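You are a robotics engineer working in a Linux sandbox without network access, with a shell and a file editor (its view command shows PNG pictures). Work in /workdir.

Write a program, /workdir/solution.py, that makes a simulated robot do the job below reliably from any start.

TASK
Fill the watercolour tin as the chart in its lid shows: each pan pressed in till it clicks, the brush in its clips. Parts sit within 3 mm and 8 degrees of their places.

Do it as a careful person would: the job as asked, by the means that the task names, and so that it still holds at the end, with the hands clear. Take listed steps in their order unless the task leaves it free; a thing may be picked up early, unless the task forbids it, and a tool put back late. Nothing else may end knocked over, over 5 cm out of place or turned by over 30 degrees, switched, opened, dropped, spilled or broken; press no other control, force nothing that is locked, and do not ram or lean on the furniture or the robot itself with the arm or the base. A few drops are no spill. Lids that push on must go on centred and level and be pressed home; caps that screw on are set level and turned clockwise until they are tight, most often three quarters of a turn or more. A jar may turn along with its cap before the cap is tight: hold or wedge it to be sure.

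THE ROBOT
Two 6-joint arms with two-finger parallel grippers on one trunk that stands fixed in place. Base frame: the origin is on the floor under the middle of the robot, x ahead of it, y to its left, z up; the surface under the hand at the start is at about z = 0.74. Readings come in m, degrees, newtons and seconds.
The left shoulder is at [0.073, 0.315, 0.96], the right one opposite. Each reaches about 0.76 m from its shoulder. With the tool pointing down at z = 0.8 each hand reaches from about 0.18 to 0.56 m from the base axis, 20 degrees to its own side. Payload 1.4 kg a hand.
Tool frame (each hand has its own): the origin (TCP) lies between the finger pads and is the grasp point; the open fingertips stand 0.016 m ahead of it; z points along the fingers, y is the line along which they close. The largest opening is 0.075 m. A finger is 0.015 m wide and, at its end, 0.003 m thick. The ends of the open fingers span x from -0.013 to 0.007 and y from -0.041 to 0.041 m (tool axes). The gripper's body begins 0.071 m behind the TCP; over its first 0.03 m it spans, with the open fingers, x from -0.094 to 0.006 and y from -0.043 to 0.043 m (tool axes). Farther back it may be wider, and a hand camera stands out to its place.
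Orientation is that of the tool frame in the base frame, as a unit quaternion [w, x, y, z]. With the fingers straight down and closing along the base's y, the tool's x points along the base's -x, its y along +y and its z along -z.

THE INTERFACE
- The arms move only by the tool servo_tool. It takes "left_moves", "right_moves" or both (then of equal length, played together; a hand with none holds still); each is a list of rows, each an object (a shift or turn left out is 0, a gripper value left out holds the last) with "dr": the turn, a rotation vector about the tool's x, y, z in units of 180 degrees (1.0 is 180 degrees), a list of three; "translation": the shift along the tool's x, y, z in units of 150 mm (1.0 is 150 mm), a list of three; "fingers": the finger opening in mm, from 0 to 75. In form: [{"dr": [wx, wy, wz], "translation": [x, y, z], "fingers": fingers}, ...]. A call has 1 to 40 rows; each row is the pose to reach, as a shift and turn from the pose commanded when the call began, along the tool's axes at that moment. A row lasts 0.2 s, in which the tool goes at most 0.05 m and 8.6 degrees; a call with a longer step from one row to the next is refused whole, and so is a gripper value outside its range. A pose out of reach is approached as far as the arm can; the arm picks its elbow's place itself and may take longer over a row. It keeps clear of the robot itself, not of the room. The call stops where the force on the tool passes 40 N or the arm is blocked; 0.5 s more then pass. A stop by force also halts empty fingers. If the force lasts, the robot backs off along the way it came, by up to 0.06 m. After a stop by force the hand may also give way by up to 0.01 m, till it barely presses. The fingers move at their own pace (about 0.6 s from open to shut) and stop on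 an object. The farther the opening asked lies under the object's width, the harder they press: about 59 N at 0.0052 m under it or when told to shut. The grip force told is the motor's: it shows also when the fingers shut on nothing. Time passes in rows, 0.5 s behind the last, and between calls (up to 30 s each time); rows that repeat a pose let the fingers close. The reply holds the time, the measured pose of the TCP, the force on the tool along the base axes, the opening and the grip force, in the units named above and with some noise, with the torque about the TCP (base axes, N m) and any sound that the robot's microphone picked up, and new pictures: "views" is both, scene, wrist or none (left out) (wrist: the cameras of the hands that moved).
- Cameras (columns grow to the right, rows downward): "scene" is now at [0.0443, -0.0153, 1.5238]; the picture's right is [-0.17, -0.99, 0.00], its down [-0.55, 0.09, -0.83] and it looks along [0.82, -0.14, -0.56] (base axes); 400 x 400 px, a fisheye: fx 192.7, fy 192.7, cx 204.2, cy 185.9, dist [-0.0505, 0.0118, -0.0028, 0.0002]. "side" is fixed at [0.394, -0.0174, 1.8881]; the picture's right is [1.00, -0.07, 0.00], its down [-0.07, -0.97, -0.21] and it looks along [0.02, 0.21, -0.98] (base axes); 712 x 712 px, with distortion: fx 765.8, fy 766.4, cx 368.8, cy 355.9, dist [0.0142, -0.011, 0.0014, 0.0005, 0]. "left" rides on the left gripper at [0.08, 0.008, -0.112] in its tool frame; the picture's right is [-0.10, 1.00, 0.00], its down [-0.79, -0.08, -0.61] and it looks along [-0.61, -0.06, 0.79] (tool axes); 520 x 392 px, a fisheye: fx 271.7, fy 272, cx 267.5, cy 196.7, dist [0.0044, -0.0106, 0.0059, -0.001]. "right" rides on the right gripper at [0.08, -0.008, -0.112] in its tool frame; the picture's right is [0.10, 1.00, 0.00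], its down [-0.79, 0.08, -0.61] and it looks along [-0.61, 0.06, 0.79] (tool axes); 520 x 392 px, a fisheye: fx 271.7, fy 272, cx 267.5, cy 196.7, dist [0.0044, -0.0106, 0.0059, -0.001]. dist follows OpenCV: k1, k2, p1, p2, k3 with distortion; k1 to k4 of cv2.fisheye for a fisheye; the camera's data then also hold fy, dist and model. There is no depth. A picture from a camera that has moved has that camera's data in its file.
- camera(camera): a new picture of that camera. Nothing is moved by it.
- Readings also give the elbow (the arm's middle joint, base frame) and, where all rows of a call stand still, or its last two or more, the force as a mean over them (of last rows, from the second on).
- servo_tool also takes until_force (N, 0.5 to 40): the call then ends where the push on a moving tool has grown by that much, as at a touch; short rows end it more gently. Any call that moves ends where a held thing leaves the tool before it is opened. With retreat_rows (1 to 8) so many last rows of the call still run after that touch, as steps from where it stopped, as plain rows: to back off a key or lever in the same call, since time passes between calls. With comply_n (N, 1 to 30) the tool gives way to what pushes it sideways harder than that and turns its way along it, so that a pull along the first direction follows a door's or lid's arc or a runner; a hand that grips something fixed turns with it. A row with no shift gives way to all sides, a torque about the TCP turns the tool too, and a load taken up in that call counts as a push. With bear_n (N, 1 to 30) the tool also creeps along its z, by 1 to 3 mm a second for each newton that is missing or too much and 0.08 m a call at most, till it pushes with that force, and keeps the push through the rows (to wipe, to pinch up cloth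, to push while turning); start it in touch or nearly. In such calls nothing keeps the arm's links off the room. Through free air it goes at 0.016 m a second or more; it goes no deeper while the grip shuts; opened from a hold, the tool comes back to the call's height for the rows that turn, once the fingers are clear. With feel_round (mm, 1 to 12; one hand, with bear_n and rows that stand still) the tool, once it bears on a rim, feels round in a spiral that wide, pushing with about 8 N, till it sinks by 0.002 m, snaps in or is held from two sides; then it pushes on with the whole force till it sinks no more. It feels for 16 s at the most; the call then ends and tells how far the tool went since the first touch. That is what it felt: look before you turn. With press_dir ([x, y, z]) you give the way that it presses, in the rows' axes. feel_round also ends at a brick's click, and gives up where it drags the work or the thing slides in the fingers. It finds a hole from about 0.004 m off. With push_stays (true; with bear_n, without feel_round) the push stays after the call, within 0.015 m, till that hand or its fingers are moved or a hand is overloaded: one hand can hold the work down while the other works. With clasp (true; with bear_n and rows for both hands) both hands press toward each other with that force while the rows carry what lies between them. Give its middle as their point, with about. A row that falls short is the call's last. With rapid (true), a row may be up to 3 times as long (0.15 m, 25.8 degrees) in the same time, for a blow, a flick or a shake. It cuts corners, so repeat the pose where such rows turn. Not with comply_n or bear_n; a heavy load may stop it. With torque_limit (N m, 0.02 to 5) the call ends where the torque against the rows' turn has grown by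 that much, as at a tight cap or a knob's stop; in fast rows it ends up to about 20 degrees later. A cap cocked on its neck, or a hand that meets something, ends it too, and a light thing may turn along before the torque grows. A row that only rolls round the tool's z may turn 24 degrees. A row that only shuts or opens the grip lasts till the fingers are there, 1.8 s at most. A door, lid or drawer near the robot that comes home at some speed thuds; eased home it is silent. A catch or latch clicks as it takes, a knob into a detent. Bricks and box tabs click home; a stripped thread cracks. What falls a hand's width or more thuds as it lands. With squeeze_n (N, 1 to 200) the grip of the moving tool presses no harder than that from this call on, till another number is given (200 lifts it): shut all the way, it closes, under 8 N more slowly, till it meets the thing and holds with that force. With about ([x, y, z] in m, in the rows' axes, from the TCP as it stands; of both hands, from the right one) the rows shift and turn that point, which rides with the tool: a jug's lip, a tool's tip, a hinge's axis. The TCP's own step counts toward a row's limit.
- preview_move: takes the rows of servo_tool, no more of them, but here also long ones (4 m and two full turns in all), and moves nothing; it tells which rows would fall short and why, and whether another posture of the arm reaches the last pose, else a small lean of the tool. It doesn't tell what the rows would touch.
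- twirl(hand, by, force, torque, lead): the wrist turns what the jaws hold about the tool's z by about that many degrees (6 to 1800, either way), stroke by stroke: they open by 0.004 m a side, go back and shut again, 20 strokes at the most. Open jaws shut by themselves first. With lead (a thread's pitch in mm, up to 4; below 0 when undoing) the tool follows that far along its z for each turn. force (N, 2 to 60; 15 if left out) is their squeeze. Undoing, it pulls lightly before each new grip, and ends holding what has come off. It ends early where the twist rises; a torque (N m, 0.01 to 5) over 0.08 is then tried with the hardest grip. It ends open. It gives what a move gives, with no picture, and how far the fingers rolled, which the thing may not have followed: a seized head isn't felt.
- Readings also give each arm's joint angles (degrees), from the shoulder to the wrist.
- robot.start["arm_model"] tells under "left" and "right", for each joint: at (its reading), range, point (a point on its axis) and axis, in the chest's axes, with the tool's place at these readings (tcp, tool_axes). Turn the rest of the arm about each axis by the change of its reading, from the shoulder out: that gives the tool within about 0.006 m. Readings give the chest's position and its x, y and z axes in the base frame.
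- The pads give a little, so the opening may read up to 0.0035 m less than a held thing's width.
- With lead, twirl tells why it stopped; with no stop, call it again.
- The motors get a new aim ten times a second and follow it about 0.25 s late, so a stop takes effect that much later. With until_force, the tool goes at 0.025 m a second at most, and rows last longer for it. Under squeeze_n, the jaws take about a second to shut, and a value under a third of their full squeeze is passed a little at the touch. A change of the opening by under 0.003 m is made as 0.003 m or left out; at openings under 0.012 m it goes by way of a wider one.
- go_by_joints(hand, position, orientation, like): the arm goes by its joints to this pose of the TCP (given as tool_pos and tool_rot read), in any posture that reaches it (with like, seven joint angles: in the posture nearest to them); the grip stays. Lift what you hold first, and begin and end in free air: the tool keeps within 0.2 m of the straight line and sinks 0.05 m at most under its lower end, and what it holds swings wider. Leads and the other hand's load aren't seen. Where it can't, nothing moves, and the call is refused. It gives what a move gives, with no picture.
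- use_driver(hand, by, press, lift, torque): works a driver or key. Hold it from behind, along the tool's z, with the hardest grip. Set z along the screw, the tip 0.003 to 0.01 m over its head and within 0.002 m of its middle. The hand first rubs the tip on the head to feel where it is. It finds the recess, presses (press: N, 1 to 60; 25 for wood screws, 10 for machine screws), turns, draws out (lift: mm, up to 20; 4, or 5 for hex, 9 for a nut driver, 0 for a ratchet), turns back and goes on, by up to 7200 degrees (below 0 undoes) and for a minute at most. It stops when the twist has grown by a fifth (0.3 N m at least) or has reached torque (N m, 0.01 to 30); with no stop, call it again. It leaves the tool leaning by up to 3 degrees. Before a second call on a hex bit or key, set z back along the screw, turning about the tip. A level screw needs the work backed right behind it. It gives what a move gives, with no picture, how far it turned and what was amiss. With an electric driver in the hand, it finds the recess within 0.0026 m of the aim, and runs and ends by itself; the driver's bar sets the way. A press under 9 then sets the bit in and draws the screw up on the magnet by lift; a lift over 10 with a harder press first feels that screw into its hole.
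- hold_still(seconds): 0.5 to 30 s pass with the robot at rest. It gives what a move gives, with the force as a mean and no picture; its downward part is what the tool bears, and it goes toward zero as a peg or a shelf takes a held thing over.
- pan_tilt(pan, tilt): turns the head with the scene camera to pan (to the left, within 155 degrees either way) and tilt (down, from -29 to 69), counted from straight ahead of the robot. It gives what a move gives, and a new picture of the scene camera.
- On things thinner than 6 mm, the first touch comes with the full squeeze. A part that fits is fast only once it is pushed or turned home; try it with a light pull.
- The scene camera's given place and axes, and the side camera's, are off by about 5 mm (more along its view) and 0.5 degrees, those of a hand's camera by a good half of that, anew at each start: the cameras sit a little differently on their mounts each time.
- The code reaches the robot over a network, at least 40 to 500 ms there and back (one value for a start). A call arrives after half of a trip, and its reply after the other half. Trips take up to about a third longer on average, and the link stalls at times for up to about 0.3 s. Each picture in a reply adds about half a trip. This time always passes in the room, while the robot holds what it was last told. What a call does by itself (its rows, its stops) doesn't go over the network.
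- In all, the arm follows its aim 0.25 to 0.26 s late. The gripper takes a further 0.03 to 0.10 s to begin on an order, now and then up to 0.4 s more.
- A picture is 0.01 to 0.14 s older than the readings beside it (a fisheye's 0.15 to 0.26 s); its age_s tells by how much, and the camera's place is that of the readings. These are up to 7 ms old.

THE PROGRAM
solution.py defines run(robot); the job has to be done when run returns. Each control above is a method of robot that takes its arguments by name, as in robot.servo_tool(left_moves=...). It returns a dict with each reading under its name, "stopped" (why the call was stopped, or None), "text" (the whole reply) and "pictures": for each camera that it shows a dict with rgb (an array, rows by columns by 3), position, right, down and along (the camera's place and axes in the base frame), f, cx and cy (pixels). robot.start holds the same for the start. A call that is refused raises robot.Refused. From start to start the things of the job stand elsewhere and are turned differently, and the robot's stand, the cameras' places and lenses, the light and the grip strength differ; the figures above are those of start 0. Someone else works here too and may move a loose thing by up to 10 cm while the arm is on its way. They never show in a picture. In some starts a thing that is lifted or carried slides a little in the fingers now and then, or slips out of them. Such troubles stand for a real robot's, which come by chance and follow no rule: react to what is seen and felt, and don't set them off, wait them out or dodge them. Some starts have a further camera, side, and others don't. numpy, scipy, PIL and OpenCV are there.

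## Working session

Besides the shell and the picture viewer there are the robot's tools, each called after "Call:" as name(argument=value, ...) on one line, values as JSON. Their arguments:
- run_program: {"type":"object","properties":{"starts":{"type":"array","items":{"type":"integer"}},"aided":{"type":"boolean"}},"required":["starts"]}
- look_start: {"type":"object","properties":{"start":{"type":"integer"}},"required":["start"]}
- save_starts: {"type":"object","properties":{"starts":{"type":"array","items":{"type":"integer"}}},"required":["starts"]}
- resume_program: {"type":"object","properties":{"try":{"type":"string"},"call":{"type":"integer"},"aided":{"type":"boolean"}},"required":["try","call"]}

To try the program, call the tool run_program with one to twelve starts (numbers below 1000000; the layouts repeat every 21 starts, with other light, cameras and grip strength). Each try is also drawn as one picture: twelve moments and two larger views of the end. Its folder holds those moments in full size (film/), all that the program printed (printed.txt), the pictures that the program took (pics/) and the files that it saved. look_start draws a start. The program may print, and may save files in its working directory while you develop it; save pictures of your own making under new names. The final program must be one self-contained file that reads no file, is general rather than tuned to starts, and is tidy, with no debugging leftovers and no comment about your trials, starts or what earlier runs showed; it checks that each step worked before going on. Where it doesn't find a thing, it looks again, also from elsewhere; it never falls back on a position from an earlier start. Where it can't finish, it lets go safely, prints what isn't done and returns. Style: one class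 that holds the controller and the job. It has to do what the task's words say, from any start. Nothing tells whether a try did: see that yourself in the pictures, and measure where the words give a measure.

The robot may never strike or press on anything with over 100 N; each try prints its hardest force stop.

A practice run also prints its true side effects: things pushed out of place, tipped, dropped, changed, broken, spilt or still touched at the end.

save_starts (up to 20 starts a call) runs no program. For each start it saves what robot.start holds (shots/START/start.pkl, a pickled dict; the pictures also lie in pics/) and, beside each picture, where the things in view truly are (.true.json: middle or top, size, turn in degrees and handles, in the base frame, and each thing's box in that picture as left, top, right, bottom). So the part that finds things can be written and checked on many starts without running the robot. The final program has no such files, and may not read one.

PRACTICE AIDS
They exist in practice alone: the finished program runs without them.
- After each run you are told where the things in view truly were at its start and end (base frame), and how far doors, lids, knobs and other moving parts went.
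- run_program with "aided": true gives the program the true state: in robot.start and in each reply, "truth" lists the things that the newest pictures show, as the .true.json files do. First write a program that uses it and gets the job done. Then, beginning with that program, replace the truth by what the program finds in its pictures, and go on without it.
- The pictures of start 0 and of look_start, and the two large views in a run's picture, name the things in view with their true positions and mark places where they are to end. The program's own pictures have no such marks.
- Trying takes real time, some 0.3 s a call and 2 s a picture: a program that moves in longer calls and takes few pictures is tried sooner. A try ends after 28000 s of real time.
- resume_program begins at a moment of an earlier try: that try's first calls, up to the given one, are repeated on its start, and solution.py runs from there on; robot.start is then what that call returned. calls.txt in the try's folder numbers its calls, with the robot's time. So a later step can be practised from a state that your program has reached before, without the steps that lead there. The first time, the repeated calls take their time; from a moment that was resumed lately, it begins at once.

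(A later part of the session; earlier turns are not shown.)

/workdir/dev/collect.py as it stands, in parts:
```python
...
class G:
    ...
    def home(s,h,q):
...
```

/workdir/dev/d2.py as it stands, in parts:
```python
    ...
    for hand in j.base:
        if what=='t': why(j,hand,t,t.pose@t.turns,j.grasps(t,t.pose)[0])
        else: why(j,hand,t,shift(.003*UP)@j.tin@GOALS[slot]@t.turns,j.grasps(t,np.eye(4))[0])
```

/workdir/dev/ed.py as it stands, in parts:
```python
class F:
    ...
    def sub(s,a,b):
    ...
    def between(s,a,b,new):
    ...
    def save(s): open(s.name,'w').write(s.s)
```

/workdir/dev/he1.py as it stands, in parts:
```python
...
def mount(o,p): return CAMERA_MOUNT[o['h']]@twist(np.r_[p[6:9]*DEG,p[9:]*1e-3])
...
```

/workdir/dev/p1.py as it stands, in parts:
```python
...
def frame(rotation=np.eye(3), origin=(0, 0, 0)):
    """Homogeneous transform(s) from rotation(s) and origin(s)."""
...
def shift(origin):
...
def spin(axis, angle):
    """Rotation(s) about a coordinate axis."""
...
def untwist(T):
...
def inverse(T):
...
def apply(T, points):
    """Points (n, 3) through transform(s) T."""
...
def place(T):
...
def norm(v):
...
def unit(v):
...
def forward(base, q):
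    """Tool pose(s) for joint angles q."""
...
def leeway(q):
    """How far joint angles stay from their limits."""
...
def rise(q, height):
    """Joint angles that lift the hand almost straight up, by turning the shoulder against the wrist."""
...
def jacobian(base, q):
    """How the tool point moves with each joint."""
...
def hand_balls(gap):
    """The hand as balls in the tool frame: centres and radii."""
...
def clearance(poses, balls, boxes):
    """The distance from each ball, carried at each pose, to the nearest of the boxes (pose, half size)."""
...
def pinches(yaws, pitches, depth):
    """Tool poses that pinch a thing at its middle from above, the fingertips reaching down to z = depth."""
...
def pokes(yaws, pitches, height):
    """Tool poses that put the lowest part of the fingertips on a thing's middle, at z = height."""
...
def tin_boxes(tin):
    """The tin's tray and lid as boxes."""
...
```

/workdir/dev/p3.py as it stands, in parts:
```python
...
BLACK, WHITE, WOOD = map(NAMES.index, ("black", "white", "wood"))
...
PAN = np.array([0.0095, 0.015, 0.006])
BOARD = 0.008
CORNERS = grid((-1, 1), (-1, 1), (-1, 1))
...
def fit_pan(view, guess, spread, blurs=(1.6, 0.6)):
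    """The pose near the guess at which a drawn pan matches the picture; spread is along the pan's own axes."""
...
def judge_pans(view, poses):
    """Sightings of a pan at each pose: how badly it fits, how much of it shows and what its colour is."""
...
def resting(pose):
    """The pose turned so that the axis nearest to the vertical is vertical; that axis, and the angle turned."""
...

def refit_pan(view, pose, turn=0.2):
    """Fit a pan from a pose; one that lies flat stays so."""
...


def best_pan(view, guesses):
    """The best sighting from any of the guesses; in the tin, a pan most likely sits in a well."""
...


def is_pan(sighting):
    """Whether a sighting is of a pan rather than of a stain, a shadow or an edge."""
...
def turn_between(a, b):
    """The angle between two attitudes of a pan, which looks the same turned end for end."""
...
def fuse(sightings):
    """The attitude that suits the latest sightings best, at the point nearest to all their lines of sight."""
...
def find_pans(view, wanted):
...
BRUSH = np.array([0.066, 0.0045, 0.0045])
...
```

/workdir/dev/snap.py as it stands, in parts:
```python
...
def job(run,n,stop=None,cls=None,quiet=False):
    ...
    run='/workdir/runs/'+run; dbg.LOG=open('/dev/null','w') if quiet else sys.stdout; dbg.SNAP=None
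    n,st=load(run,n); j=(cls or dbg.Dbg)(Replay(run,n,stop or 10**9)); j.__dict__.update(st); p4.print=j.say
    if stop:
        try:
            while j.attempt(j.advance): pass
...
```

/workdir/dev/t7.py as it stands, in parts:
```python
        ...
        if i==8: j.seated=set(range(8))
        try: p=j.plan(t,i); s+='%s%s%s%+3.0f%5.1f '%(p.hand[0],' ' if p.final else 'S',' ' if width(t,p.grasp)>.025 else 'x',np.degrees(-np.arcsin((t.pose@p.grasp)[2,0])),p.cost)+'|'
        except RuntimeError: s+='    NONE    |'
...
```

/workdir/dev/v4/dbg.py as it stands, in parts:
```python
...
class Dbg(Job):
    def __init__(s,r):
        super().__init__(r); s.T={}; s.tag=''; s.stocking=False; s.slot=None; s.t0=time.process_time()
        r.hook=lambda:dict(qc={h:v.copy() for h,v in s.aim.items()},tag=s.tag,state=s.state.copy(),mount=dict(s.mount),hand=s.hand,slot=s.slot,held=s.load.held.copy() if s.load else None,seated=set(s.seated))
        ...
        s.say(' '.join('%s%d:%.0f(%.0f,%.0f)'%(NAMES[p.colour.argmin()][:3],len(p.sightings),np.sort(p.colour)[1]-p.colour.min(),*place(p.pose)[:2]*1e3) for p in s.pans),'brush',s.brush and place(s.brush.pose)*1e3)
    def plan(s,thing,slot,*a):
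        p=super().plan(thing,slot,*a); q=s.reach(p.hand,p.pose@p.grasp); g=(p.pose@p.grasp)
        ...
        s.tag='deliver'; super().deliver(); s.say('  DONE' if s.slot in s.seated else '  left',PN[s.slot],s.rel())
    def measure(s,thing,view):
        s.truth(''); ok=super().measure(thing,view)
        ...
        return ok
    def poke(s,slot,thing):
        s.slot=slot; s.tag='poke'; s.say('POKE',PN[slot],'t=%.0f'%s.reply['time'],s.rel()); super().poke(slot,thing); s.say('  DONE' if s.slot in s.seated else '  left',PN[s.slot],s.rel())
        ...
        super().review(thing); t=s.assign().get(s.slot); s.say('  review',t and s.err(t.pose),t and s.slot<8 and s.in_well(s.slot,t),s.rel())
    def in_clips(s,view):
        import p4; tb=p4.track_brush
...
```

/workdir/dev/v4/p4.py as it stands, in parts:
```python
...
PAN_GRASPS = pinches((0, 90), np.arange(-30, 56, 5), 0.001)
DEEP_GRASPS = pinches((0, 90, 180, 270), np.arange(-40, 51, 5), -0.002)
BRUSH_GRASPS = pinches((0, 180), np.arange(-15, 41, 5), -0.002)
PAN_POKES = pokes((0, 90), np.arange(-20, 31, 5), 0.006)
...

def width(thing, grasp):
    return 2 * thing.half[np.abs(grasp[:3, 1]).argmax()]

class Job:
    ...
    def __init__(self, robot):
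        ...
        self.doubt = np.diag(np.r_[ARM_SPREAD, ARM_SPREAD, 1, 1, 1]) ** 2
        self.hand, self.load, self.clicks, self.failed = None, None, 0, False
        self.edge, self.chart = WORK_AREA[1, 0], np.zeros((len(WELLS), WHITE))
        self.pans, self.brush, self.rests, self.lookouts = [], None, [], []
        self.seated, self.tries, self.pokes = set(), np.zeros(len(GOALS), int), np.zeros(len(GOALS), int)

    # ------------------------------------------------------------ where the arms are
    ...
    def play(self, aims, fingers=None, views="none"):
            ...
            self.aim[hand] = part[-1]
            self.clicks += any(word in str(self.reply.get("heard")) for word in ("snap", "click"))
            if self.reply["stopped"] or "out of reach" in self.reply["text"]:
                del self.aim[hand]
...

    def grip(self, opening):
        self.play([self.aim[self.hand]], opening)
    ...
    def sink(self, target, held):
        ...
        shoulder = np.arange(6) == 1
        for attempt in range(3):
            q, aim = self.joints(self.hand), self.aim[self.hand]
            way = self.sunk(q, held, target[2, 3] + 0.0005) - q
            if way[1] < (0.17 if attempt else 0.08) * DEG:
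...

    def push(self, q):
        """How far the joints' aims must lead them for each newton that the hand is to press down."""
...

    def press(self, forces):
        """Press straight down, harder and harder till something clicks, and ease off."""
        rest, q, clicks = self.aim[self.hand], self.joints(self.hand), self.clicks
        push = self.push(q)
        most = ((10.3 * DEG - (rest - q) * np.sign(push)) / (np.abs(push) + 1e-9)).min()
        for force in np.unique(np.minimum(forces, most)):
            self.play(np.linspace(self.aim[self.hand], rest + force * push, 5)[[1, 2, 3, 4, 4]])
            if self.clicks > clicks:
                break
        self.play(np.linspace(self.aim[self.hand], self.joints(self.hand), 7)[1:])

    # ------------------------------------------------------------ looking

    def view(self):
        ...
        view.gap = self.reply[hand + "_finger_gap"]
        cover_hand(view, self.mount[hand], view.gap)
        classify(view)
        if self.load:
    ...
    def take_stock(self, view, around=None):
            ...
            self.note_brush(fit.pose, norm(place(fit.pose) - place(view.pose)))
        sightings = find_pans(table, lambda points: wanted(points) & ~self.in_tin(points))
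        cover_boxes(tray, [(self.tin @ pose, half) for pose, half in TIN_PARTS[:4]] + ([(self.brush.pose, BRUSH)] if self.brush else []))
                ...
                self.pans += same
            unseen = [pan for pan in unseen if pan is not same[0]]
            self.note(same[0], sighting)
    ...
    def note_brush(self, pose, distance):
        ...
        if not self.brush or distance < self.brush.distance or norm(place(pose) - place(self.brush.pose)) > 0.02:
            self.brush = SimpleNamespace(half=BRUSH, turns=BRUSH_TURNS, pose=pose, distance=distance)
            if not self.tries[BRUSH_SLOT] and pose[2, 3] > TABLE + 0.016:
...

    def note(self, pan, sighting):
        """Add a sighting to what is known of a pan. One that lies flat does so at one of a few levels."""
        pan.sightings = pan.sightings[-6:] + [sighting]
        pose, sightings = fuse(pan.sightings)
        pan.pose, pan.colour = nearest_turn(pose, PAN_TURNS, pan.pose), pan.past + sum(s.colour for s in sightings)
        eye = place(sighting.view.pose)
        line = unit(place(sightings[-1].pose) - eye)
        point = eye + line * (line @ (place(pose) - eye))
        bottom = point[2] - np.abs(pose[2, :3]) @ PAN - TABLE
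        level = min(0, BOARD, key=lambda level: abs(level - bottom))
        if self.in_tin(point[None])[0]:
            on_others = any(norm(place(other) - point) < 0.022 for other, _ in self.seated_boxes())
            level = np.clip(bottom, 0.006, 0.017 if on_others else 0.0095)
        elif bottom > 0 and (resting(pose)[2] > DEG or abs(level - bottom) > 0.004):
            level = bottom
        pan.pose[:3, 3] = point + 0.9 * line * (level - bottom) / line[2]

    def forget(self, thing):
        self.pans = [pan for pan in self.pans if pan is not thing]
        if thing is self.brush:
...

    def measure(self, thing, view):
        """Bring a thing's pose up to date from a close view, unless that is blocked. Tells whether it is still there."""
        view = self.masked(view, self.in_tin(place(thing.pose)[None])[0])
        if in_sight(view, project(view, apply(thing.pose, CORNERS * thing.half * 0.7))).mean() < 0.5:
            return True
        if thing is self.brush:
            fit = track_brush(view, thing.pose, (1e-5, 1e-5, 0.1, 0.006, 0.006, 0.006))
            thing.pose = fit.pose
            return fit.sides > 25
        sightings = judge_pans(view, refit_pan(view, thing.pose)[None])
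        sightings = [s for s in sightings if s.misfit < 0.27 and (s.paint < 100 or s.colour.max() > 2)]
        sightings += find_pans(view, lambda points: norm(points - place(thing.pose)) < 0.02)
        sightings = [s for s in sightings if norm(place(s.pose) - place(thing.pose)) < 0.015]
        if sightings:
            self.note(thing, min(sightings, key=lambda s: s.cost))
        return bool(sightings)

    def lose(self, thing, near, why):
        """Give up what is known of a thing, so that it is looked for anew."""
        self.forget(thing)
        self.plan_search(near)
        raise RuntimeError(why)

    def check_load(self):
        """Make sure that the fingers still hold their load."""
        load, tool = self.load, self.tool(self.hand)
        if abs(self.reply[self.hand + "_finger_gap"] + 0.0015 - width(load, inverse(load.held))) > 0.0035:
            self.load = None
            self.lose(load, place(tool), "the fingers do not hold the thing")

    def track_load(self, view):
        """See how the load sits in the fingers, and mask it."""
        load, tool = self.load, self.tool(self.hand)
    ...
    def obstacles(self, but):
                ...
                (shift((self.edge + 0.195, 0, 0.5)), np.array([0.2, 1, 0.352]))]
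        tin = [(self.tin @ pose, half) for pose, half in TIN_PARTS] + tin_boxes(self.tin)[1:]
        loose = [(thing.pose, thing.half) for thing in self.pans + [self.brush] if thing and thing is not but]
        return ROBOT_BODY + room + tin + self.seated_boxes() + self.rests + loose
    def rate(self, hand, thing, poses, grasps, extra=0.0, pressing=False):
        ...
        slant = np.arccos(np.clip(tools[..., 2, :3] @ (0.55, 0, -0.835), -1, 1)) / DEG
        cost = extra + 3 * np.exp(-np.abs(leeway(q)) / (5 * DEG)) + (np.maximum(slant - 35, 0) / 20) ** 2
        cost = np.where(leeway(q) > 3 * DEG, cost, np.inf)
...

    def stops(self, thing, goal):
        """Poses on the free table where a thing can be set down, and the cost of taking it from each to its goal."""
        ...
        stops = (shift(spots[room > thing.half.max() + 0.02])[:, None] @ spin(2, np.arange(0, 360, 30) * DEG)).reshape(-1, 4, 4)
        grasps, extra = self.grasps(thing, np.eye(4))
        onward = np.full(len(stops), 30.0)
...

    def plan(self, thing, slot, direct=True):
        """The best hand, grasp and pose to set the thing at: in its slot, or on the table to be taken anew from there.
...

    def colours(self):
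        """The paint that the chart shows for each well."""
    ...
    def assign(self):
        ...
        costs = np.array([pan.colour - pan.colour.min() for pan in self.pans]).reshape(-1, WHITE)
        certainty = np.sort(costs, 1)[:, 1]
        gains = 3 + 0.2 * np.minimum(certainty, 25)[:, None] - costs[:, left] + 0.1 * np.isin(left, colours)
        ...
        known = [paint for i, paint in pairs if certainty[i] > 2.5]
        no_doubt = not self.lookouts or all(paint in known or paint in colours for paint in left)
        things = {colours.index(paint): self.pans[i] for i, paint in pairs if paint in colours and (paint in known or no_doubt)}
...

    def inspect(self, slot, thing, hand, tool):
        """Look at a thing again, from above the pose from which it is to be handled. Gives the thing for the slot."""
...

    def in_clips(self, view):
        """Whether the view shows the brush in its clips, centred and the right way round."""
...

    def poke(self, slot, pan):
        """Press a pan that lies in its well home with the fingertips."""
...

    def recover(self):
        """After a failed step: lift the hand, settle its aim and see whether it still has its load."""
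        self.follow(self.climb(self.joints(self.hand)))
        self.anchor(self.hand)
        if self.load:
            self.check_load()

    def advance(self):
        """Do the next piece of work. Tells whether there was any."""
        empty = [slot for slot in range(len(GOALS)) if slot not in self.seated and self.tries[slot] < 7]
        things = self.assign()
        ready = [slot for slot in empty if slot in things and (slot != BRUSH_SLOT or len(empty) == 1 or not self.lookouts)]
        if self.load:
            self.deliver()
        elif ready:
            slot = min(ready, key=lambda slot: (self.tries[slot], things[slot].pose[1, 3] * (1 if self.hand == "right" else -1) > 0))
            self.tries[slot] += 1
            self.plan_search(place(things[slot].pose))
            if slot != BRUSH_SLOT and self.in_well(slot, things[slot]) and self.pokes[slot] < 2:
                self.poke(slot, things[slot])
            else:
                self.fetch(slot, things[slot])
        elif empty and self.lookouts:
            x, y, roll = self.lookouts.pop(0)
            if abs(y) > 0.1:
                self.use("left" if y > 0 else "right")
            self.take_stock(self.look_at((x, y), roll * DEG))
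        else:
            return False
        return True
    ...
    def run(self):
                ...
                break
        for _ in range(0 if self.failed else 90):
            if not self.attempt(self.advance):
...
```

View /workdir/dev/m1.png

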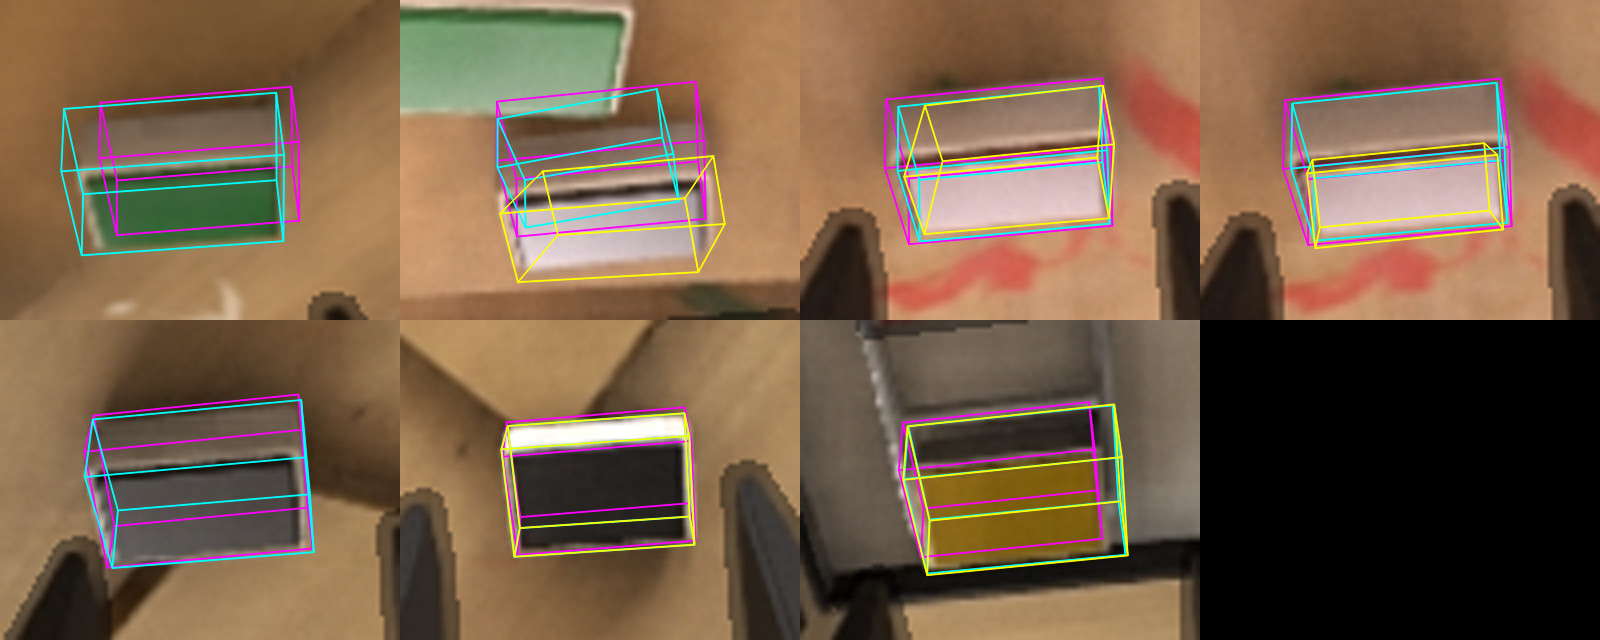

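```bash
cd /workdir; grep -n -i "pop" runs/0*/dbg.txt | head; grep -B22 -A8 "pop" runs/026_start27/dbg.txt | grep -v settle | cut -c1-170
```

```text
runs/026_start27/dbg.txt:269:303    heard pop
284   line 11 n5 [ 0.1 -0.1] z 12.4 [-0.6  0.1 -0. ]
285   meas True err [1.8 0.5 0.1] tilt 0/0 misfit 0.031
288   line 4 n3 [1.2 0.1] z 5.3 [-0.9 -0.3  0.2]
289   sink n1 [ 1.7 -0.3 -2.4] 
290   held [ 1.2  0.  14.5] gap 0.029
290   plan left final 1.1 pitch 1 w 30 [-23.3  62.  -31.  -33.8   0.2  14.8]
293   load [ 1.   0.1 15.2] turn [-0.   0.2  0. ] true [ 3.2 -0.4 13.9] tilt 3/3
293   plan left final 1.0 pitch 1 w 30 [-23.3  61.5 -30.2 -34.3   0.2  14.7]
296   load [ 1.3  0.  14.7] turn [-0.   0.3  0. ] true [ 1.9 -0.2 13.2] tilt 1/1
297   line 16 n1 [-0.9 -0.9] z 15.3 [-0.4 -0.2 -0.1]
298   load [ 1.3  0.  14.8] turn [-0.   0.4  0. ] true [ 2.5  0.4 13.8] tilt 1/1
300   line 8 n2 [0.8 0.2] z 7.8 [-0.4 -0.2  0.2]
301   load [ 1.2  0.  14.8] turn [-0.   0.5  0. ] true [ 2.3  0.1 14. ] tilt 1/1
301   line 8 n0 [ 0.6 -0.2] z 7.2 [-0.3 -0.1  0.1]
303    heard pop
303   sink n2 [-0.5  0.4  0.3] true [-0.6  0.   3. ] yaw -1 tilt 1
304    F [-3.1, 0.7, 10.0] press 0.7636 true [-0.6  0.   3. ] yaw -1 tilt 1
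305    F [-1.3, -0.1, 2.4] press 0.7663 true [-0.6  0.   3. ] yaw -1 tilt 1
309   review err [-0.1  0.4  0. ] tilt 0/0 True true [ 0.5 -0.8  1. ] yaw 1 tilt 0
309   left umber pan true [ 0.5 -0.8  1. ] yaw 1 tilt 0
309 FETCH crimson pan t=784
309   plan left final 0.5 pitch 5 w 30 [-26.2  38.9  11.4 -57.6   1.3  17.7]
311   plan left final 0.5 pitch 5 w 30 [-26.2  38.9  11.4 -57.6   1.3  17.7]
```

```bash
cd /workdir/dev; cat > /tmp/e.py <<'EOF'
import sys; sys.path.insert(0,'/workdir/dev')
from ed import F
F('p3.py').between('def refit_pan(', 'def best_pan(', '''def underside(pose):
    """How high above the table the lowest corner of a pan is."""
    return pose[2, 3] - np.abs(pose[2, :3]) @ PAN - TABLE


def refit_pan(view, pose, turn=0.2, lift=0.004):
    """Fit a pan from a pose, allowing for about this much turn and lift; one that lies flat stays so."""
    _, axis, angle = resting(pose)
    upward = np.arange(3) == axis
    return fit_pan(view, pose, np.r_[np.where(upward | (angle > DEG), turn, 1e-5), np.where(upward, lift, 0.004)])


''').save()
f=F('p4.py')
f.sub('''DEEP_GRASPS = pinches((0, 90, 180, 270), np.arange(-40, 51, 5), -0.002)
''','''DEEP_GRASPS = pinches((0, 90, 180, 270), np.arange(-70, 71, 7), -0.001)
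SKEWS = np.array([spin(axis, angle * DEG) for axis in (0, 2) for angle in (-12, 12)])
''')
f.sub('''def width(thing, grasp):''','''def new_pan(pose):
    return SimpleNamespace(half=PAN, turns=PAN_TURNS, pose=pose, sightings=[], past=np.zeros(WHITE), tries=0, flat=False)


def beside(sighting, point):
    """How far the line of sight to a sighting passes by a point."""
    return norm(np.cross(point - place(sighting.pose), unit(place(sighting.pose) - place(sighting.view.pose))))


def width(thing, grasp):''')
f.sub('''        self.hand, self.load, self.clicks, self.failed = None, None, 0, False
''','''        self.hand, self.load, self.slot, self.pressed, self.failed = None, None, None, None, False
''')
f.sub('''        self.seated, self.tries, self.pokes = set(), np.zeros(len(GOALS), int), np.zeros(len(GOALS), int)
''','''        self.seated, self.clicked = set(), set()
        self.tries, self.pokes = np.zeros(len(GOALS), int), np.zeros(len(GOALS), int)
''')
f.sub('''            self.clicks += any(word in str(self.reply.get("heard")) for word in ("snap", "click"))
''','''            self.listen()
''')
f.sub('''    def grip(self, opening):''','''    def listen(self):
        """A click means that the pan being pressed has gone home, a pop that one near the hand has sprung loose."""
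        heard = str(self.reply.get("heard"))
        if self.pressed and ("snap" in heard or "click" in heard):
            self.seat(self.pressed)
        if "pop" in heard:
            for slot in self.seated - {BRUSH_SLOT}:
                if norm(place(self.tin @ WELLS[slot]) - place(self.tool(self.hand))) < 0.042:
                    self.unseat(slot)

    def grip(self, opening):''')
f.sub('''        for attempt in range(3):
            q, aim = self.joints(self.hand), self.aim[self.hand]
''','''        for attempt in range(5):
            q, aim = self.joints(self.hand), self.aim[self.hand]
''')
f.between('''    def push(self, q):''','''    # ------------------------------------------------------------ looking''','''    def press(self, forces):
        """Press straight down, harder and harder till the pan clicks, and ease off."""
        rest, q = self.aim[self.hand], self.joints(self.hand)
        push = -jacobian(self.base[self.hand], q)[2] / STIFFNESS
        most = ((10.3 * DEG - (rest - q) * np.sign(push)) / (np.abs(push) + 1e-9)).min()
        for force in np.unique(np.minimum(forces, most)):
            if self.slot not in self.seated:
                self.play(np.linspace(self.aim[self.hand], rest + force * push, 5)[[1, 2, 3, 4, 4]])
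        self.play(np.linspace(self.aim[self.hand], self.joints(self.hand), 7)[1:])

''')
f.sub('''        cover_hand(view, self.mount[hand], view.gap)
''','''        cover_hand(view, self.mount[hand], view.gap)
''')
f.between('''        sightings = find_pans(table, lambda points: wanted(points) & ~self.in_tin(points))''','''            unseen = [pan for pan in unseen if pan is not same[0]]''','''        brush = [(self.brush.pose, BRUSH)] if self.brush else []
        cover_boxes(table, brush)
        cover_boxes(tray, brush + [(self.tin @ pose, half) for pose, half in TIN_PARTS[:4]])
        sightings = find_pans(table, lambda points: wanted(points) & ~self.in_tin(points))
        sightings += find_pans(tray, lambda points: wanted(points) & self.in_tin(points))
        unseen = [pan for pan in self.pans if pan is not self.load]
        for sighting in sightings:
            same = [pan for pan in unseen if beside(sighting, place(pan.pose)) < 0.011
                    and norm(place(pan.pose) - place(sighting.pose)) < 0.025]
            if not same:
                same = [new_pan(sighting.pose)]
                self.pans += same
''')
f.sub("self.brush = SimpleNamespace(half=BRUSH, turns=BRUSH_TURNS, pose=pose, distance=distance)","self.brush = SimpleNamespace(half=BRUSH, turns=BRUSH_TURNS, pose=pose, distance=distance, tries=0)")
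f.between('''    def note(self, pan, sighting):''','''    def forget(self, thing):''','''    def note(self, pan, sighting):
        """Add a sighting to what is known of a pan, which rests at one of a few levels."""
        if pan.flat and resting(sighting.pose)[2] > DEG:
            sighting = judge_pans(sighting.view, refit_pan(sighting.view, resting(sighting.pose)[0])[None])[0]
        pan.sightings = pan.sightings[-6:] + [sighting]
        pose, sightings = fuse(pan.sightings)
        pan.pose, pan.colour = nearest_turn(pose, PAN_TURNS, pan.pose), pan.past + sum(s.colour for s in sightings)
        eye = place(sighting.view.pose)
        line = unit(place(sightings[-1].pose) - eye)
        point = eye + line * (line @ (place(pose) - eye))
        bottom, tilted = underside(frame(pose[:3, :3], point)), resting(pose)[2] > DEG
        if self.in_tin(point[None])[0]:
            on_others = any(norm(place(other) - point) < 0.022 for other, _ in self.seated_boxes())
            level = np.clip(bottom, 0.005 if tilted else 0.006, 0.017 if on_others else 0.006 if tilted else 0.008)
        else:
            level = min(0, BOARD, key=lambda level: abs(level - bottom) + pan.flat * level)
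        pan.pose[:3, 3] = point + (0.7 if tilted else 0.9) * line * (level - bottom) / line[2]

''')
f.between('''    def measure(self, thing, view):''','''    def lose(self''','''    def measure(self, thing, view):
        """Bring a thing's pose up to date from a close view, unless that is blocked. Tells whether it is still there."""
        at = place(thing.pose)
        inside = self.in_tin(at[None])[0]
        view = self.masked(view, inside)
        if in_sight(view, project(view, apply(thing.pose, CORNERS * thing.half * 0.7))).mean() < 0.5:
            return True
        if thing is self.brush:
            fit = track_brush(view, thing.pose, (1e-5, 1e-5, 0.1, 0.006, 0.006, 0.006))
            thing.pose = fit.pose
            return fit.sides > 25
        starts = [thing.pose]
        if thing.sightings and not inside and not thing.flat:
            line = at - place(thing.sightings[-1].view.pose)
            starts = [shift(line * (level - underside(thing.pose)) / line[2]) @ thing.pose for level in (0, BOARD)]
        sightings = [judge_pans(view, refit_pan(view, start, lift=0.0003)[None])[0] for start in starts]
        if certainty(thing.colour) > 2.5:
            sightings = [s for s in sightings if s.straight > 0.35 and s.misfit < 0.45]
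        else:
            sightings = [s for s in sightings if is_pan(s)]
        sightings += find_pans(view, lambda points: norm(points - at) < 0.02)
        sightings = [s for s in sightings if beside(s, at) < 0.012 and s.colour[thing.colour.argmin()] < 5]
        if not sightings:
            return False
        costs = [s.cost + 0.3 * (turn_between(s.pose, thing.pose) > 15 * DEG)
                 for s in judge_pans(view, np.array([s.pose for s in sightings]))]
        sighting = sightings[np.argmin(costs)]
        sighting.colour *= 0.4
        self.note(thing, sighting)
        return True

''')
f.sub('''def new_pan(pose):''','''def certainty(costs):
    """By how much the best paint explains a colour better than the next one."""
    return np.diff(np.sort(costs), axis=-1)[..., 0]


def new_pan(pose):''')
f.sub('''        tin = [(self.tin @ pose, half) for pose, half in TIN_PARTS] + tin_boxes(self.tin)[1:]
''','''        tin = [(self.tin @ pose, half) for pose, half in TIN_PARTS] + tin_boxes(self.tin)[1:]
''')
f.between('''        cost = extra + 3 * np.exp(-np.abs(leeway(q))''','''    def stops(self, thing, goal):''','''        cost = extra + 3 * np.exp(-np.abs(leeway(q)) / (5 * DEG)) + 2 * np.exp((JOINT_LOW[2] - q[..., 2]) / (10 * DEG))
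        cost = np.where(leeway(q) > 3 * DEG, cost + (np.maximum(slant - 35, 0) / 20) ** 2, np.inf)
        cost[cost > np.sort(cost, None)[:300][-1]] = np.inf
        boxes, lid = self.obstacles(thing), tin_boxes(self.tin)[1:]
        widths = np.array([width(thing, grasp) for grasp in grasps])
        for size in np.unique(widths):
            these = np.isfinite(cost) & (widths == size)
            balls = hand_balls(size + 0.012)
            path = self.tool(hand, rise(q[these][:, None], np.array([0, 0.012, 0.03, 0.055, 0.085, 0.12])))
            room = clearance(path, balls, boxes).min(1)
            fingers, body = room[:, balls[:, 2] > -0.07].min(1), room[:, balls[:, 2] <= -0.07].min(1)
            body = np.minimum(body, clearance(path, balls, lid).min((1, 2)))
            cost[these] += np.where((fingers > -0.001) & (body > 0.001),
                                    3 * np.exp(-fingers / 0.002) + 8 * np.exp(-body / 0.005), np.inf)
            if pressing:
                shut = clearance(shift(-0.003 * UP) @ path[:, 0], hand_balls(size - 0.002), self.seated_boxes())
                cost[these] += np.exp(-shut.min(1) / 0.0015)
        these = np.isfinite(cost)
        above = self.tool(hand, rise(q[these][:, None], np.array([0.008, 0.03])))
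        cost[these] += 2.5 * (clearance(above, SIGHT_LINE, lid).min(2) < 0).sum(1)
        if pressing:
            lead = -18 * jacobian(self.base[hand], q[these])[:, 2] / STIFFNESS
            free = clearance(forward(self.base[hand], q[these] + lead), hand_balls(0.03), ROBOT_BODY).min(1) > 0
            cost[these] += np.where(free, norm(lead[:, 3:] / (6 * DEG)) ** 2 + (lead[:, 1] / (7 * DEG)) ** 4, np.inf)
        return cost

    def handy(self, thing):
        """Whether a thing lies so plainly that it can be gripped precisely enough to go straight to its slot."""
        return thing is self.brush or (thing.pose[2, 2] > np.cos(DEG) and not self.in_tin(place(thing.pose)[None])[0])

    def grasps(self, thing, plain, skewed=False):
        """The grasps for a thing, in its own frame, and what speaks against each."""
        if thing is self.brush:
            grasps, extra = BRUSH_GRASPS, np.zeros(len(BRUSH_GRASPS))
        elif plain or self.in_tin(place(thing.pose)[None])[0] and thing.pose[2, 2] > 0.9:
            grasps, extra = PAN_GRASPS, 3 * np.abs(PAN_GRASPS[:, 0, 1])
        else:
            axis = np.abs(thing.pose[2, :3]).argmax()
            up, across = np.eye(3)[axis] * np.sign(thing.pose[2, axis]), np.eye(3)[axis - 1]
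            grasps = frame(np.stack([across, np.cross(up, across), up], 1)) @ DEEP_GRASPS
            extra = np.zeros(len(grasps))
        if skewed:
            turns = frame(grasps[:, :3, :3])
            return (turns @ SKEWS[:, None] @ inverse(turns) @ grasps).reshape(-1, 4, 4), np.tile(extra + 5, len(SKEWS))
        return grasps, extra

''')
f.sub("grasps, extra = self.grasps(thing, np.eye(4))","grasps, extra = self.grasps(thing, True)")
f.between('''    def plan(self, thing, slot, direct=True):''','''    def colours(self):''','''    def offers(self, thing):
        """For each hand the grasps of a thing where it lies, with their costs; skewed ones only if there is need."""
        offers = []
        for skewed in (False, True):
            grasps, extra = self.grasps(thing, self.handy(thing), skewed)
            for hand in self.base:
                take = self.rate(hand, thing, thing.pose @ thing.turns, grasps, extra + 0.3 * (hand != self.hand))
                offers.append((hand, thing.turns[take.argmin(0)] @ grasps, take.min(0), self.handy(thing) and not skewed))
            if min(take.min() for _, _, take, _ in offers) < 8:
                break
        return offers

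    def plan(self, thing):
        """The best hand, grasp and pose to set the thing at: in its slot, or on the table to be taken anew from there.

        If the thing is in the hand already, only the pose is left to choose.
        """
        goal, plans = shift(0.003 * UP) @ self.tin @ GOALS[self.slot], []
        offers = [(self.hand, inverse(thing.held)[None], np.zeros(1), thing.precise)] if self.load else self.offers(thing)

        def consider(hand, grasps, poses, cost, **details):
            *where, which = np.unravel_index(cost.argmin(), cost.shape)
            plans.append(SimpleNamespace(cost=cost.min(), hand=hand, grasp=grasps[which], pose=poses[tuple(where)], **details))

        for hand, grasps, take, precise in offers:
            poses = goal @ thing.turns
            cost = self.rate(hand, thing, poses, grasps, take + 40 * (not precise), True)
            consider(hand, grasps, poses, cost, final=True, precise=precise)
        if min(plan.cost for plan in plans) > 8:
            stops, onward = self.stops(thing, goal)
            postures = POSTURES[:1 if thing is self.brush else None]
            leans = spin(0, postures[:, 0] * DEG) @ spin(1, postures[:, 1] * DEG)
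            leans[:, 2, 3] = np.abs(leans[:, 2, :3]) @ thing.half - thing.half[2] + 0.0015
            poses = stops[:, None, None] @ leans[:, None] @ thing.turns
            for hand, grasps, take, precise in offers if len(stops) else []:
                best = np.argsort(take)[:16]
                extra = 4 + onward[:, None, None, None] + postures[:, 2, None, None] + take[best]
                consider(hand, grasps[best], poses, self.rate(hand, thing, poses, grasps[best], extra), final=False, precise=precise)
        plan = min(plans, key=lambda plan: plan.cost)
        if not np.isfinite(plan.cost):
            raise RuntimeError("there is no way to take the thing to its place")
        return plan

''')
f.between('''        certainty = np.sort(costs, 1)[:, 1]''','''        no_doubt =''','''        merits = np.array([3 + 0.2 * min(certainty(pan.colour), 25) - 0.2 * pan.tries for pan in self.pans])
        gains = merits[:, None] - costs[:, left] + 0.1 * np.isin(left, colours)
        pairs = [(i, left[k]) for i, k in zip(*linear_sum_assignment(np.maximum(gains, 0), True)) if gains[i, k] > 0]
        known = [paint for i, paint in pairs if certainty(costs[i]) > 2.5]
''')
f.between('''    def inspect(self, slot, thing, hand, tool):''','''    def in_clips(self, view):''','''    def handle(self, thing):
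        """Look at a thing again and do with it what its state calls for."""
        thing.tries += 1
        hand, grasps, take, _ = min(self.offers(thing), key=lambda offer: offer[2].min())
        roll = self.reach(hand, thing.pose @ grasps[take.argmin()])[5]
        if not np.isfinite(take.min()):
            hand, roll = "left" if thing.pose[1, 3] > 0 else "right", (self.tries[self.slot] % 3 - 1) * 70 * DEG
        self.use(hand)
        view = self.look_at(place(thing.pose), roll)
        if thing is self.brush and self.tries[BRUSH_SLOT] > 1 and self.in_clips(view):
            return self.seat(thing)
        self.take_stock(view, place(thing.pose))
        found = self.assign().get(self.slot)
        if not found or norm(place(found.pose) - place(thing.pose)) > 0.05:
            raise RuntimeError("the thing is not where it was, or has another colour")
        if found is self.brush or not self.in_well(found):
            self.fetch(found)
        elif self.pokes[self.slot] < (2 if self.slot in self.clicked or self.handy_in_well(found) else 1):
            self.poke(found)
        elif self.slot in self.clicked:
            self.seat(found)
        else:
            self.fetch(found)

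    def approach(self, thing, plan):
        """Bring the open fingers down around a thing, measuring it on the way. Tells whether the plan has held good."""
        self.use(plan.hand)
        planned, held = thing.pose, inverse(plan.grasp)
        self.travel(rise(self.reach(self.hand, planned @ plan.grasp), 0.035), width(thing, plan.grasp) + 0.012)
        above = np.abs(planned[2, :3]) @ thing.half + planned[2, 3] - apply(planned @ plan.grasp, [0.016 * UP])[0, 2]
        for hover, slack in ((min(above, 0.018) + 0.006, 0.002), (0.004, 0.001)):
            if not self.measure(thing, self.view()):
                self.lose(thing, place(planned), "the thing is not where it was")
            change = untwist(inverse(planned) @ thing.pose)
            if norm(change[:3]) > 12 * DEG or norm(change[3:]) > 0.012 or leeway(self.reach(self.hand, thing.pose @ plan.grasp)) < 0:
                return False
            self.line_up(thing.pose, held, hover, slack)
        for attempt in range(3):
            if attempt:
                self.line_up(thing.pose, held, 0.004, 0.001)
            self.sink(thing.pose, held)
            if -0.0018 < (self.tool(self.hand) @ held)[2, 3] - thing.pose[2, 3] < 0.003:
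                break
        return True

    def fetch(self, thing):
        """Take a thing into the fingers."""
        for _ in range(3):
            plan = self.plan(thing)
            if self.approach(thing, plan):
                break
        else:
            raise RuntimeError("the thing lies otherwise than it seemed")
        held = inverse(self.tool(self.hand)) @ thing.pose
        thing.precise = plan.precise and self.handy(thing)
        self.grip(0)
        axis = held[:3, np.abs(held[1, :3]).argmax()]
        square = Rotation.from_rotvec(np.cross(axis, (0, np.sign(axis[1]), 0))).as_matrix()
        thing.held = thing.grasped = frame(square @ held[:3, :3], place(held) * (1, 0, 1))
        self.load, thing.attempts, thing.flat, self.pokes[self.slot] = thing, 0, False, 0
        self.clicked.discard(self.slot)
        self.check_load()

    def deliver(self):
        """Carry the load to its slot and press it home, or set it down on the table for another grasp."""
        thing = self.load
        thing.attempts += 1
        thing.precise &= thing.attempts < 3
        plan = self.plan(thing)
        view = self.look_at(place(plan.pose), self.reach(self.hand, plan.pose @ plan.grasp)[5])
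        self.loosen_tin(0.001)
        if not plan.final:
            self.take_stock(view, place(plan.pose))
        elif self.see_tin(view) is None:
            self.find_tin()
        plan = self.plan(thing)
        self.travel(rise(self.reach(self.hand, plan.pose @ plan.grasp), 0.03))
        if plan.final:
            self.insert(thing, plan.pose)
        else:
            self.line_up(plan.pose, thing.held, 0.008, 0.003)
            self.sink(shift(-0.001 * UP) @ plan.pose, thing.held)
            thing.flat = True
        self.let_go()

    def insert(self, thing, pose):
        """Lower the load into its slot and press on it; if it catches on an edge, lift it and try again."""
        for attempt in range(3):
            if attempt:
                self.follow(list(rise(self.joints(self.hand), np.array([0.006, 0.012, 0.018]))))
            goal = self.lower(thing, pose, ((0.016, 0.0015), (0.0085, 0.0008), (0.0085, 0.0007)))
            self.check_load()
            if thing is self.brush:
                return self.press((6, 11))
            if apply(inverse(thing.held), FINGERTIP)[:, 2].min() < -0.001:
                return
            height = (self.tool(self.hand) @ thing.held)[2, 3] - goal[2, 3]
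            self.press((8, 14, 19))
            if self.slot in self.seated or height < 0.002:
                return

    def lower(self, thing, pose, hovers):
        """Line the hand up over the slot, looking again at each height, and lower it. Gives the slot's pose."""
        for hover, slack in hovers:
            tin = self.see_tin(self.view())
            goal = nearest_turn((self.tin if tin is None else tin) @ GOALS[self.slot], thing.turns, pose)
            if norm(place(goal) - place(pose)) > 0.012:
                raise RuntimeError("the tin has moved")
            self.line_up(goal, thing.held, hover, slack)
        self.pressed = None if thing is self.brush else thing
        self.sink(goal, thing.held)
        return goal

    def in_well(self, pan, tilt=15 * DEG):
        """Whether a pan lies in or on its well, so that a push would send it home."""
        off = untwist(inverse(nearest_turn(self.tin @ WELLS[self.slot], PAN_TURNS, pan.pose)) @ pan.pose)
        return norm(off[3:5]) < 0.004 and abs(off[5]) < 0.007 and norm(off[:3]) < tilt

''')
f.sub("self.handy_in_well(found)","self.in_well(found, 4 * DEG)")
f.between('''    def poke(self, slot, pan):''','''    def recover(self):''','''    def poke(self, pan):
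        """Press a pan that lies in its well home with the fingertips."""
        self.pokes[self.slot] += 1
        poses = self.tin @ WELLS[self.slot] @ PAN_TURNS
        costs = np.array([self.rate(hand, pan, poses, PAN_POKES, 2.0 * (hand != self.hand), True) for hand in self.base])
        which, turn, tool = np.unravel_index(costs.argmin(), costs.shape)
        if not np.isfinite(costs.min()):
            raise RuntimeError("there is no way to press the pan home")
        self.use(list(self.base)[which])
        pan.held = inverse(PAN_POKES[tool])
        self.travel(rise(self.reach(self.hand, poses[turn] @ PAN_POKES[tool]), 0.03), 0.012)
        self.lower(pan, poses[turn], ((0.012, 0.002), (0.008, 0.0012)))
        self.press((8, 14, 19, 24))
        self.review(pan)

    def seat(self, thing):
        """Count the thing in the present slot as done. Work on a pan may have upset the brush, if that is in."""
        if BRUSH_SLOT in self.seated:
            self.seated.remove(BRUSH_SLOT)
            self.note_brush(self.tin @ CLIPS, np.inf)
        self.seated.add(self.slot)
        self.clicked.add(self.slot)
        self.forget(thing)

    def unseat(self, slot):
        """Count a pan that had clicked home as loose again."""
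        self.seated.remove(slot)
        self.pokes[slot] = 0
        pan = new_pan(self.tin @ WELLS[slot])
        pan.colour = pan.past = 8.0 * (np.arange(WHITE) != self.colours()[slot])
        self.pans.append(pan)

    def let_go(self):
        """Open the fingers and see how the load lies then."""
        thing, self.load = self.load, None
        thing.pose = resting(self.tool(self.hand) @ thing.held)[0]
        self.grip(self.reply[self.hand + "_finger_gap"] + 0.009)
        self.review(thing)

    def review(self, thing):
        """Measure a thing anew after touching it, unless it has clicked home."""
        self.pressed = None
        if self.slot in self.seated:
            return
        self.plan_search(place(thing.pose))
        if thing is self.brush:
            thing.distance = np.inf
        else:
            thing.sightings, thing.past = [], np.minimum(thing.colour - thing.colour.min(), 8)
        view = self.look_at(place(thing.pose), self.joints(self.hand)[5])
        if thing is self.brush and self.in_clips(view):
            self.seat(thing)
        else:
            self.take_stock(view, place(thing.pose))

''')
f.between('''    def recover(self):''','''        elif empty and self.lookouts:''','''    def recover(self):
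        """After a failed step: lift the hand, settle its aim and see whether it still has its load."""
        self.pressed = None
        if self.load and self.slot in self.seated:
            self.let_go()
        self.follow(self.climb(self.joints(self.hand)))
        self.anchor(self.hand)
        if self.load:
            self.check_load()

    def advance(self):
        """Do the next piece of work. Tells whether there was any."""
        empty = [slot for slot in range(len(GOALS)) if slot not in self.seated and self.tries[slot] < 16]
        things = self.assign()
        ready = [slot for slot in empty if slot in things and (slot != BRUSH_SLOT or len(empty) == 1 or not self.lookouts)]

        def urgency(slot):
            at = place(things[slot].pose)
            far_side = at[1] * (1 if self.hand == "right" else -1) > 0
            return self.tries[slot] // 4, slot == BRUSH_SLOT, not self.in_tin(at[None])[0], slot != self.slot, far_side

        if self.load:
            self.deliver()
        elif ready:
            self.slot = min(ready, key=urgency)
            self.tries[self.slot] += 1
            self.plan_search(place(things[self.slot].pose))
            self.handle(things[self.slot])
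''')
f.sub("for _ in range(0 if self.failed else 90):","for _ in range(0 if self.failed else 150):")
f.save()

d=F('dbg.py')
d.sub("s.stocking=False; s.slot=None;","s.stocking=False;")
d.between("    def plan(s,thing,slot,*a):","    def measure(s","""    def plan(s,thing):
        p=super().plan(thing); q=s.reach(p.hand,p.pose@p.grasp); g=(p.pose@p.grasp)
        s.say('  plan',p.hand,'final' if p.final else 'stop','%.1f'%p.cost,'pitch %.0f'%np.degrees(-np.arcsin(g[2,0])),'w %.0f'%(width(thing,p.grasp)*1e3),'up %.2f'%p.pose[2,2],np.round(q/DEG)); return p
    def handle(s,thing):
        s.tag='handle'; s.say('HANDLE',PN[s.slot],'t=%.0f'%s.reply['time'],s.err(thing.pose)); super().handle(thing)
    def fetch(s,thing):
        s.tag='fetch'; super().fetch(thing); s.say('  held',place(s.load.held)*1e3,'gap',s.reply[s.hand+'_finger_gap'])
    def deliver(s):
        s.tag='deliver'; super().deliver(); s.say('  DONE' if s.slot in s.seated else '  left',PN[s.slot],s.rel())
""")
d.between("    def poke(s,slot,thing):","    def in_clips","""    def poke(s,thing):
        s.tag='poke'; s.say('  POKE',s.rel()); super().poke(thing); s.say('  DONE' if s.slot in s.seated else '  left',PN[s.slot],s.rel())
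    def review(s,thing):
        super().review(thing); t=s.assign().get(s.slot)
        if s.slot not in s.seated: s.say('  review',t and s.err(t.pose),t and s.slot<8 and s.in_well(t))
    def unseat(s,slot): s.say('  UNSEAT',PN[slot]); super().unseat(slot)
""")
d.save()
s=F('snap.py')
s.sub("j.__dict__.update(st); p4.print=j.say","j.__dict__.update(st); p4.print=j.say\n    for t in j.pans+[j.brush]:\n        if t and not hasattr(t,'tries'): t.tries=0; t.flat=False; t.precise=True")
s.save()
t=F('t7.py')
t.sub("p=j.plan(t,i);","j.slot=i; p=j.plan(t);").save()
t=F('d2.py')
t.sub("j.grasps(t,t.pose)[0]","j.grasps(t,j.handy(t))[0]").sub("j.grasps(t,np.eye(4))[0]","j.grasps(t,True)[0]").sub("+.011","+.012").save()
EOF
python /tmp/e.py && sh t7.sh
```

```text
 0 l   +5  1.9 |rS +34 21.0 |l  +20  3.7 |rS +25  9.4 |l  +15  3.0 |l  +20  4.1 |rS  +5  9.4 |l  +25  6.5 |rSx -0  8.3 | 5s
 1 lS  +5  5.7 |r   +5  1.6 |r  +20  5.3 |r  +15  2.9 |lS  -0  6.4 |lS +15  8.2 |r  +20  4.5 |lS  -0 10.3 |r x+10  4.1 | 5s
 2 l  +25  6.0 |rS -25 15.9 |l  +15  2.9 |r  +10  2.1 |l  +15  3.8 |l   +5  1.7 |r  +10  1.9 |l   +5  1.5 |r x+15  4.9 | 3s
 3 l  +20  4.0 |r  -20  7.0 |l  +10  2.3 |rS  -0  6.1 |l  +10  2.6 |l   +5  1.8 |rS +20  8.5 |l  +20  3.7 |rSx +5  9.2 | 3s
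 4 lS  +5  6.2 |r  +10  2.1 |l  -15  6.1 |r  +20  4.1 |lSx-25 11.4 |l  +20  4.5 |r  +25  7.2 |l   +5  2.6 |rSx-15 12.8 | 4s
 5 l  +15  3.2 |rSx+20 12.2 |lSx -7 10.9 |rSx-14 11.1 |l   +5  1.7 |l   +5  1.9 |r   +5  1.7 |l   +5  1.5 |r x+15  4.9 | 4s
 6 l   +5  1.3 |r  +20  4.4 |l  +20  3.6 |r  -10  5.7 |l   -5  2.6 |l   -0  7.9 |l   -0  4.4 |l   +5  1.9 |l x+20  6.6 | 1s
 7 l   +5  1.7 |r  +20  4.3 |l   +5  1.9 |r  +30  9.2 |l  +10  2.6 |l  +20  5.4 |rS +15  9.4 |lS -15 10.3 |rSx -0  9.3 | 4s
 8 l  +20  5.2 |r   +5  1.5 |l  +15  3.2 |r  +20  3.8 |l  +10  4.0 |l  +10  2.4 |r   +5  1.8 |l   +5  1.9 |r x +5  3.7 | 1s
 9 l  +30  7.9 |r   +5  1.6 |l  +20  4.2 |r  +15  2.9 |r  +10  2.3 |l  +10  2.1 |r   +5  1.7 |l   +5  1.7 |r x +5  3.8 | 1s
10 l   +5  2.0 |r   +5  1.3 |l  +10  2.2 |r   +5  1.4 |lS -25  7.0 |l  +10  2.2 |r  +10  1.8 |l  +15  2.9 |r x +5  3.4 | 2s
11 l  +15  2.4 |r  +15  2.9 |l   +5  1.7 |r  +20  4.6 |l   +5  2.2 |l  +10  2.4 |rS -20  7.3 |l  +20  4.4 |r x+10  5.4 | 2s
12 l   +5  1.6 |r   +5  1.5 |l   +5  1.8 |r  +10  1.8 |lSx-20  9.5 |l  +20  5.3 |r   +5  1.7 |l  +25  6.5 |r x +5  3.5 | 2s
13 rS -42  9.5 |r   +5  1.8 |l   +5  2.5 |r  +10  2.5 |l   -0  3.0 |lSx-14 12.4 |rS -35 11.5 |l  -10  4.6 |r x+15  5.1 | 4s
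14 l  +10  2.2 |r  -15  4.2 |l  +20  4.0 |r   +5  1.6 |r  +10  2.0 |lS  +5  5.8 |r   +5  1.5 |r  +10  1.7 |r x +5  3.5 | 2s
15 l  +30  8.2 |rS +28 23.8 |l  +20  4.3 |rSx -5 10.3 |l  +10  2.5 |l  +10  2.4 |r  +15  3.0 |l   +5  2.2 |rSx-15  8.5 | 6s
16 l   +5  1.5 |rSx+25 11.7 |lSx-14 11.9 |l  +20  4.0 |l   +5  2.3 |l  +10  2.2 |rS  -0  9.2 |l  +25  5.5 |l x+20  6.8 | 4s
17 l  +10  2.4 |r   +5  1.5 |l   +5  2.2 |r   +5  1.7 |lSx+40 15.8 |l  -10  4.5 |r  +15  2.8 |l  +10  2.1 |r x +5  3.8 | 2s
18 lS  -0  8.3 |r  +15  3.1 |l  +20  5.8 |r  +10  2.1 |l  +15  2.9 |l  +30  9.0 |r  -10  5.5 |l   -5  5.4 |r x+10  4.6 | 3s
19 l x+20  8.0 |rSx+25 14.3 |l  +25  5.6 |r x+20  6.4 |l   -0  2.9 |l   +5  2.5 |r x-10  5.7 |l   +5  2.4 |r x+10  4.2 | 1s
20 l x+25  9.8 |r  +25  6.3 |lS +10  7.5 |r  +10  2.3 |lS +10  6.6 |lS +20  7.7 |r   +5  1.7 |r  +25  5.3 |r x+15  4.6 | 5s
```

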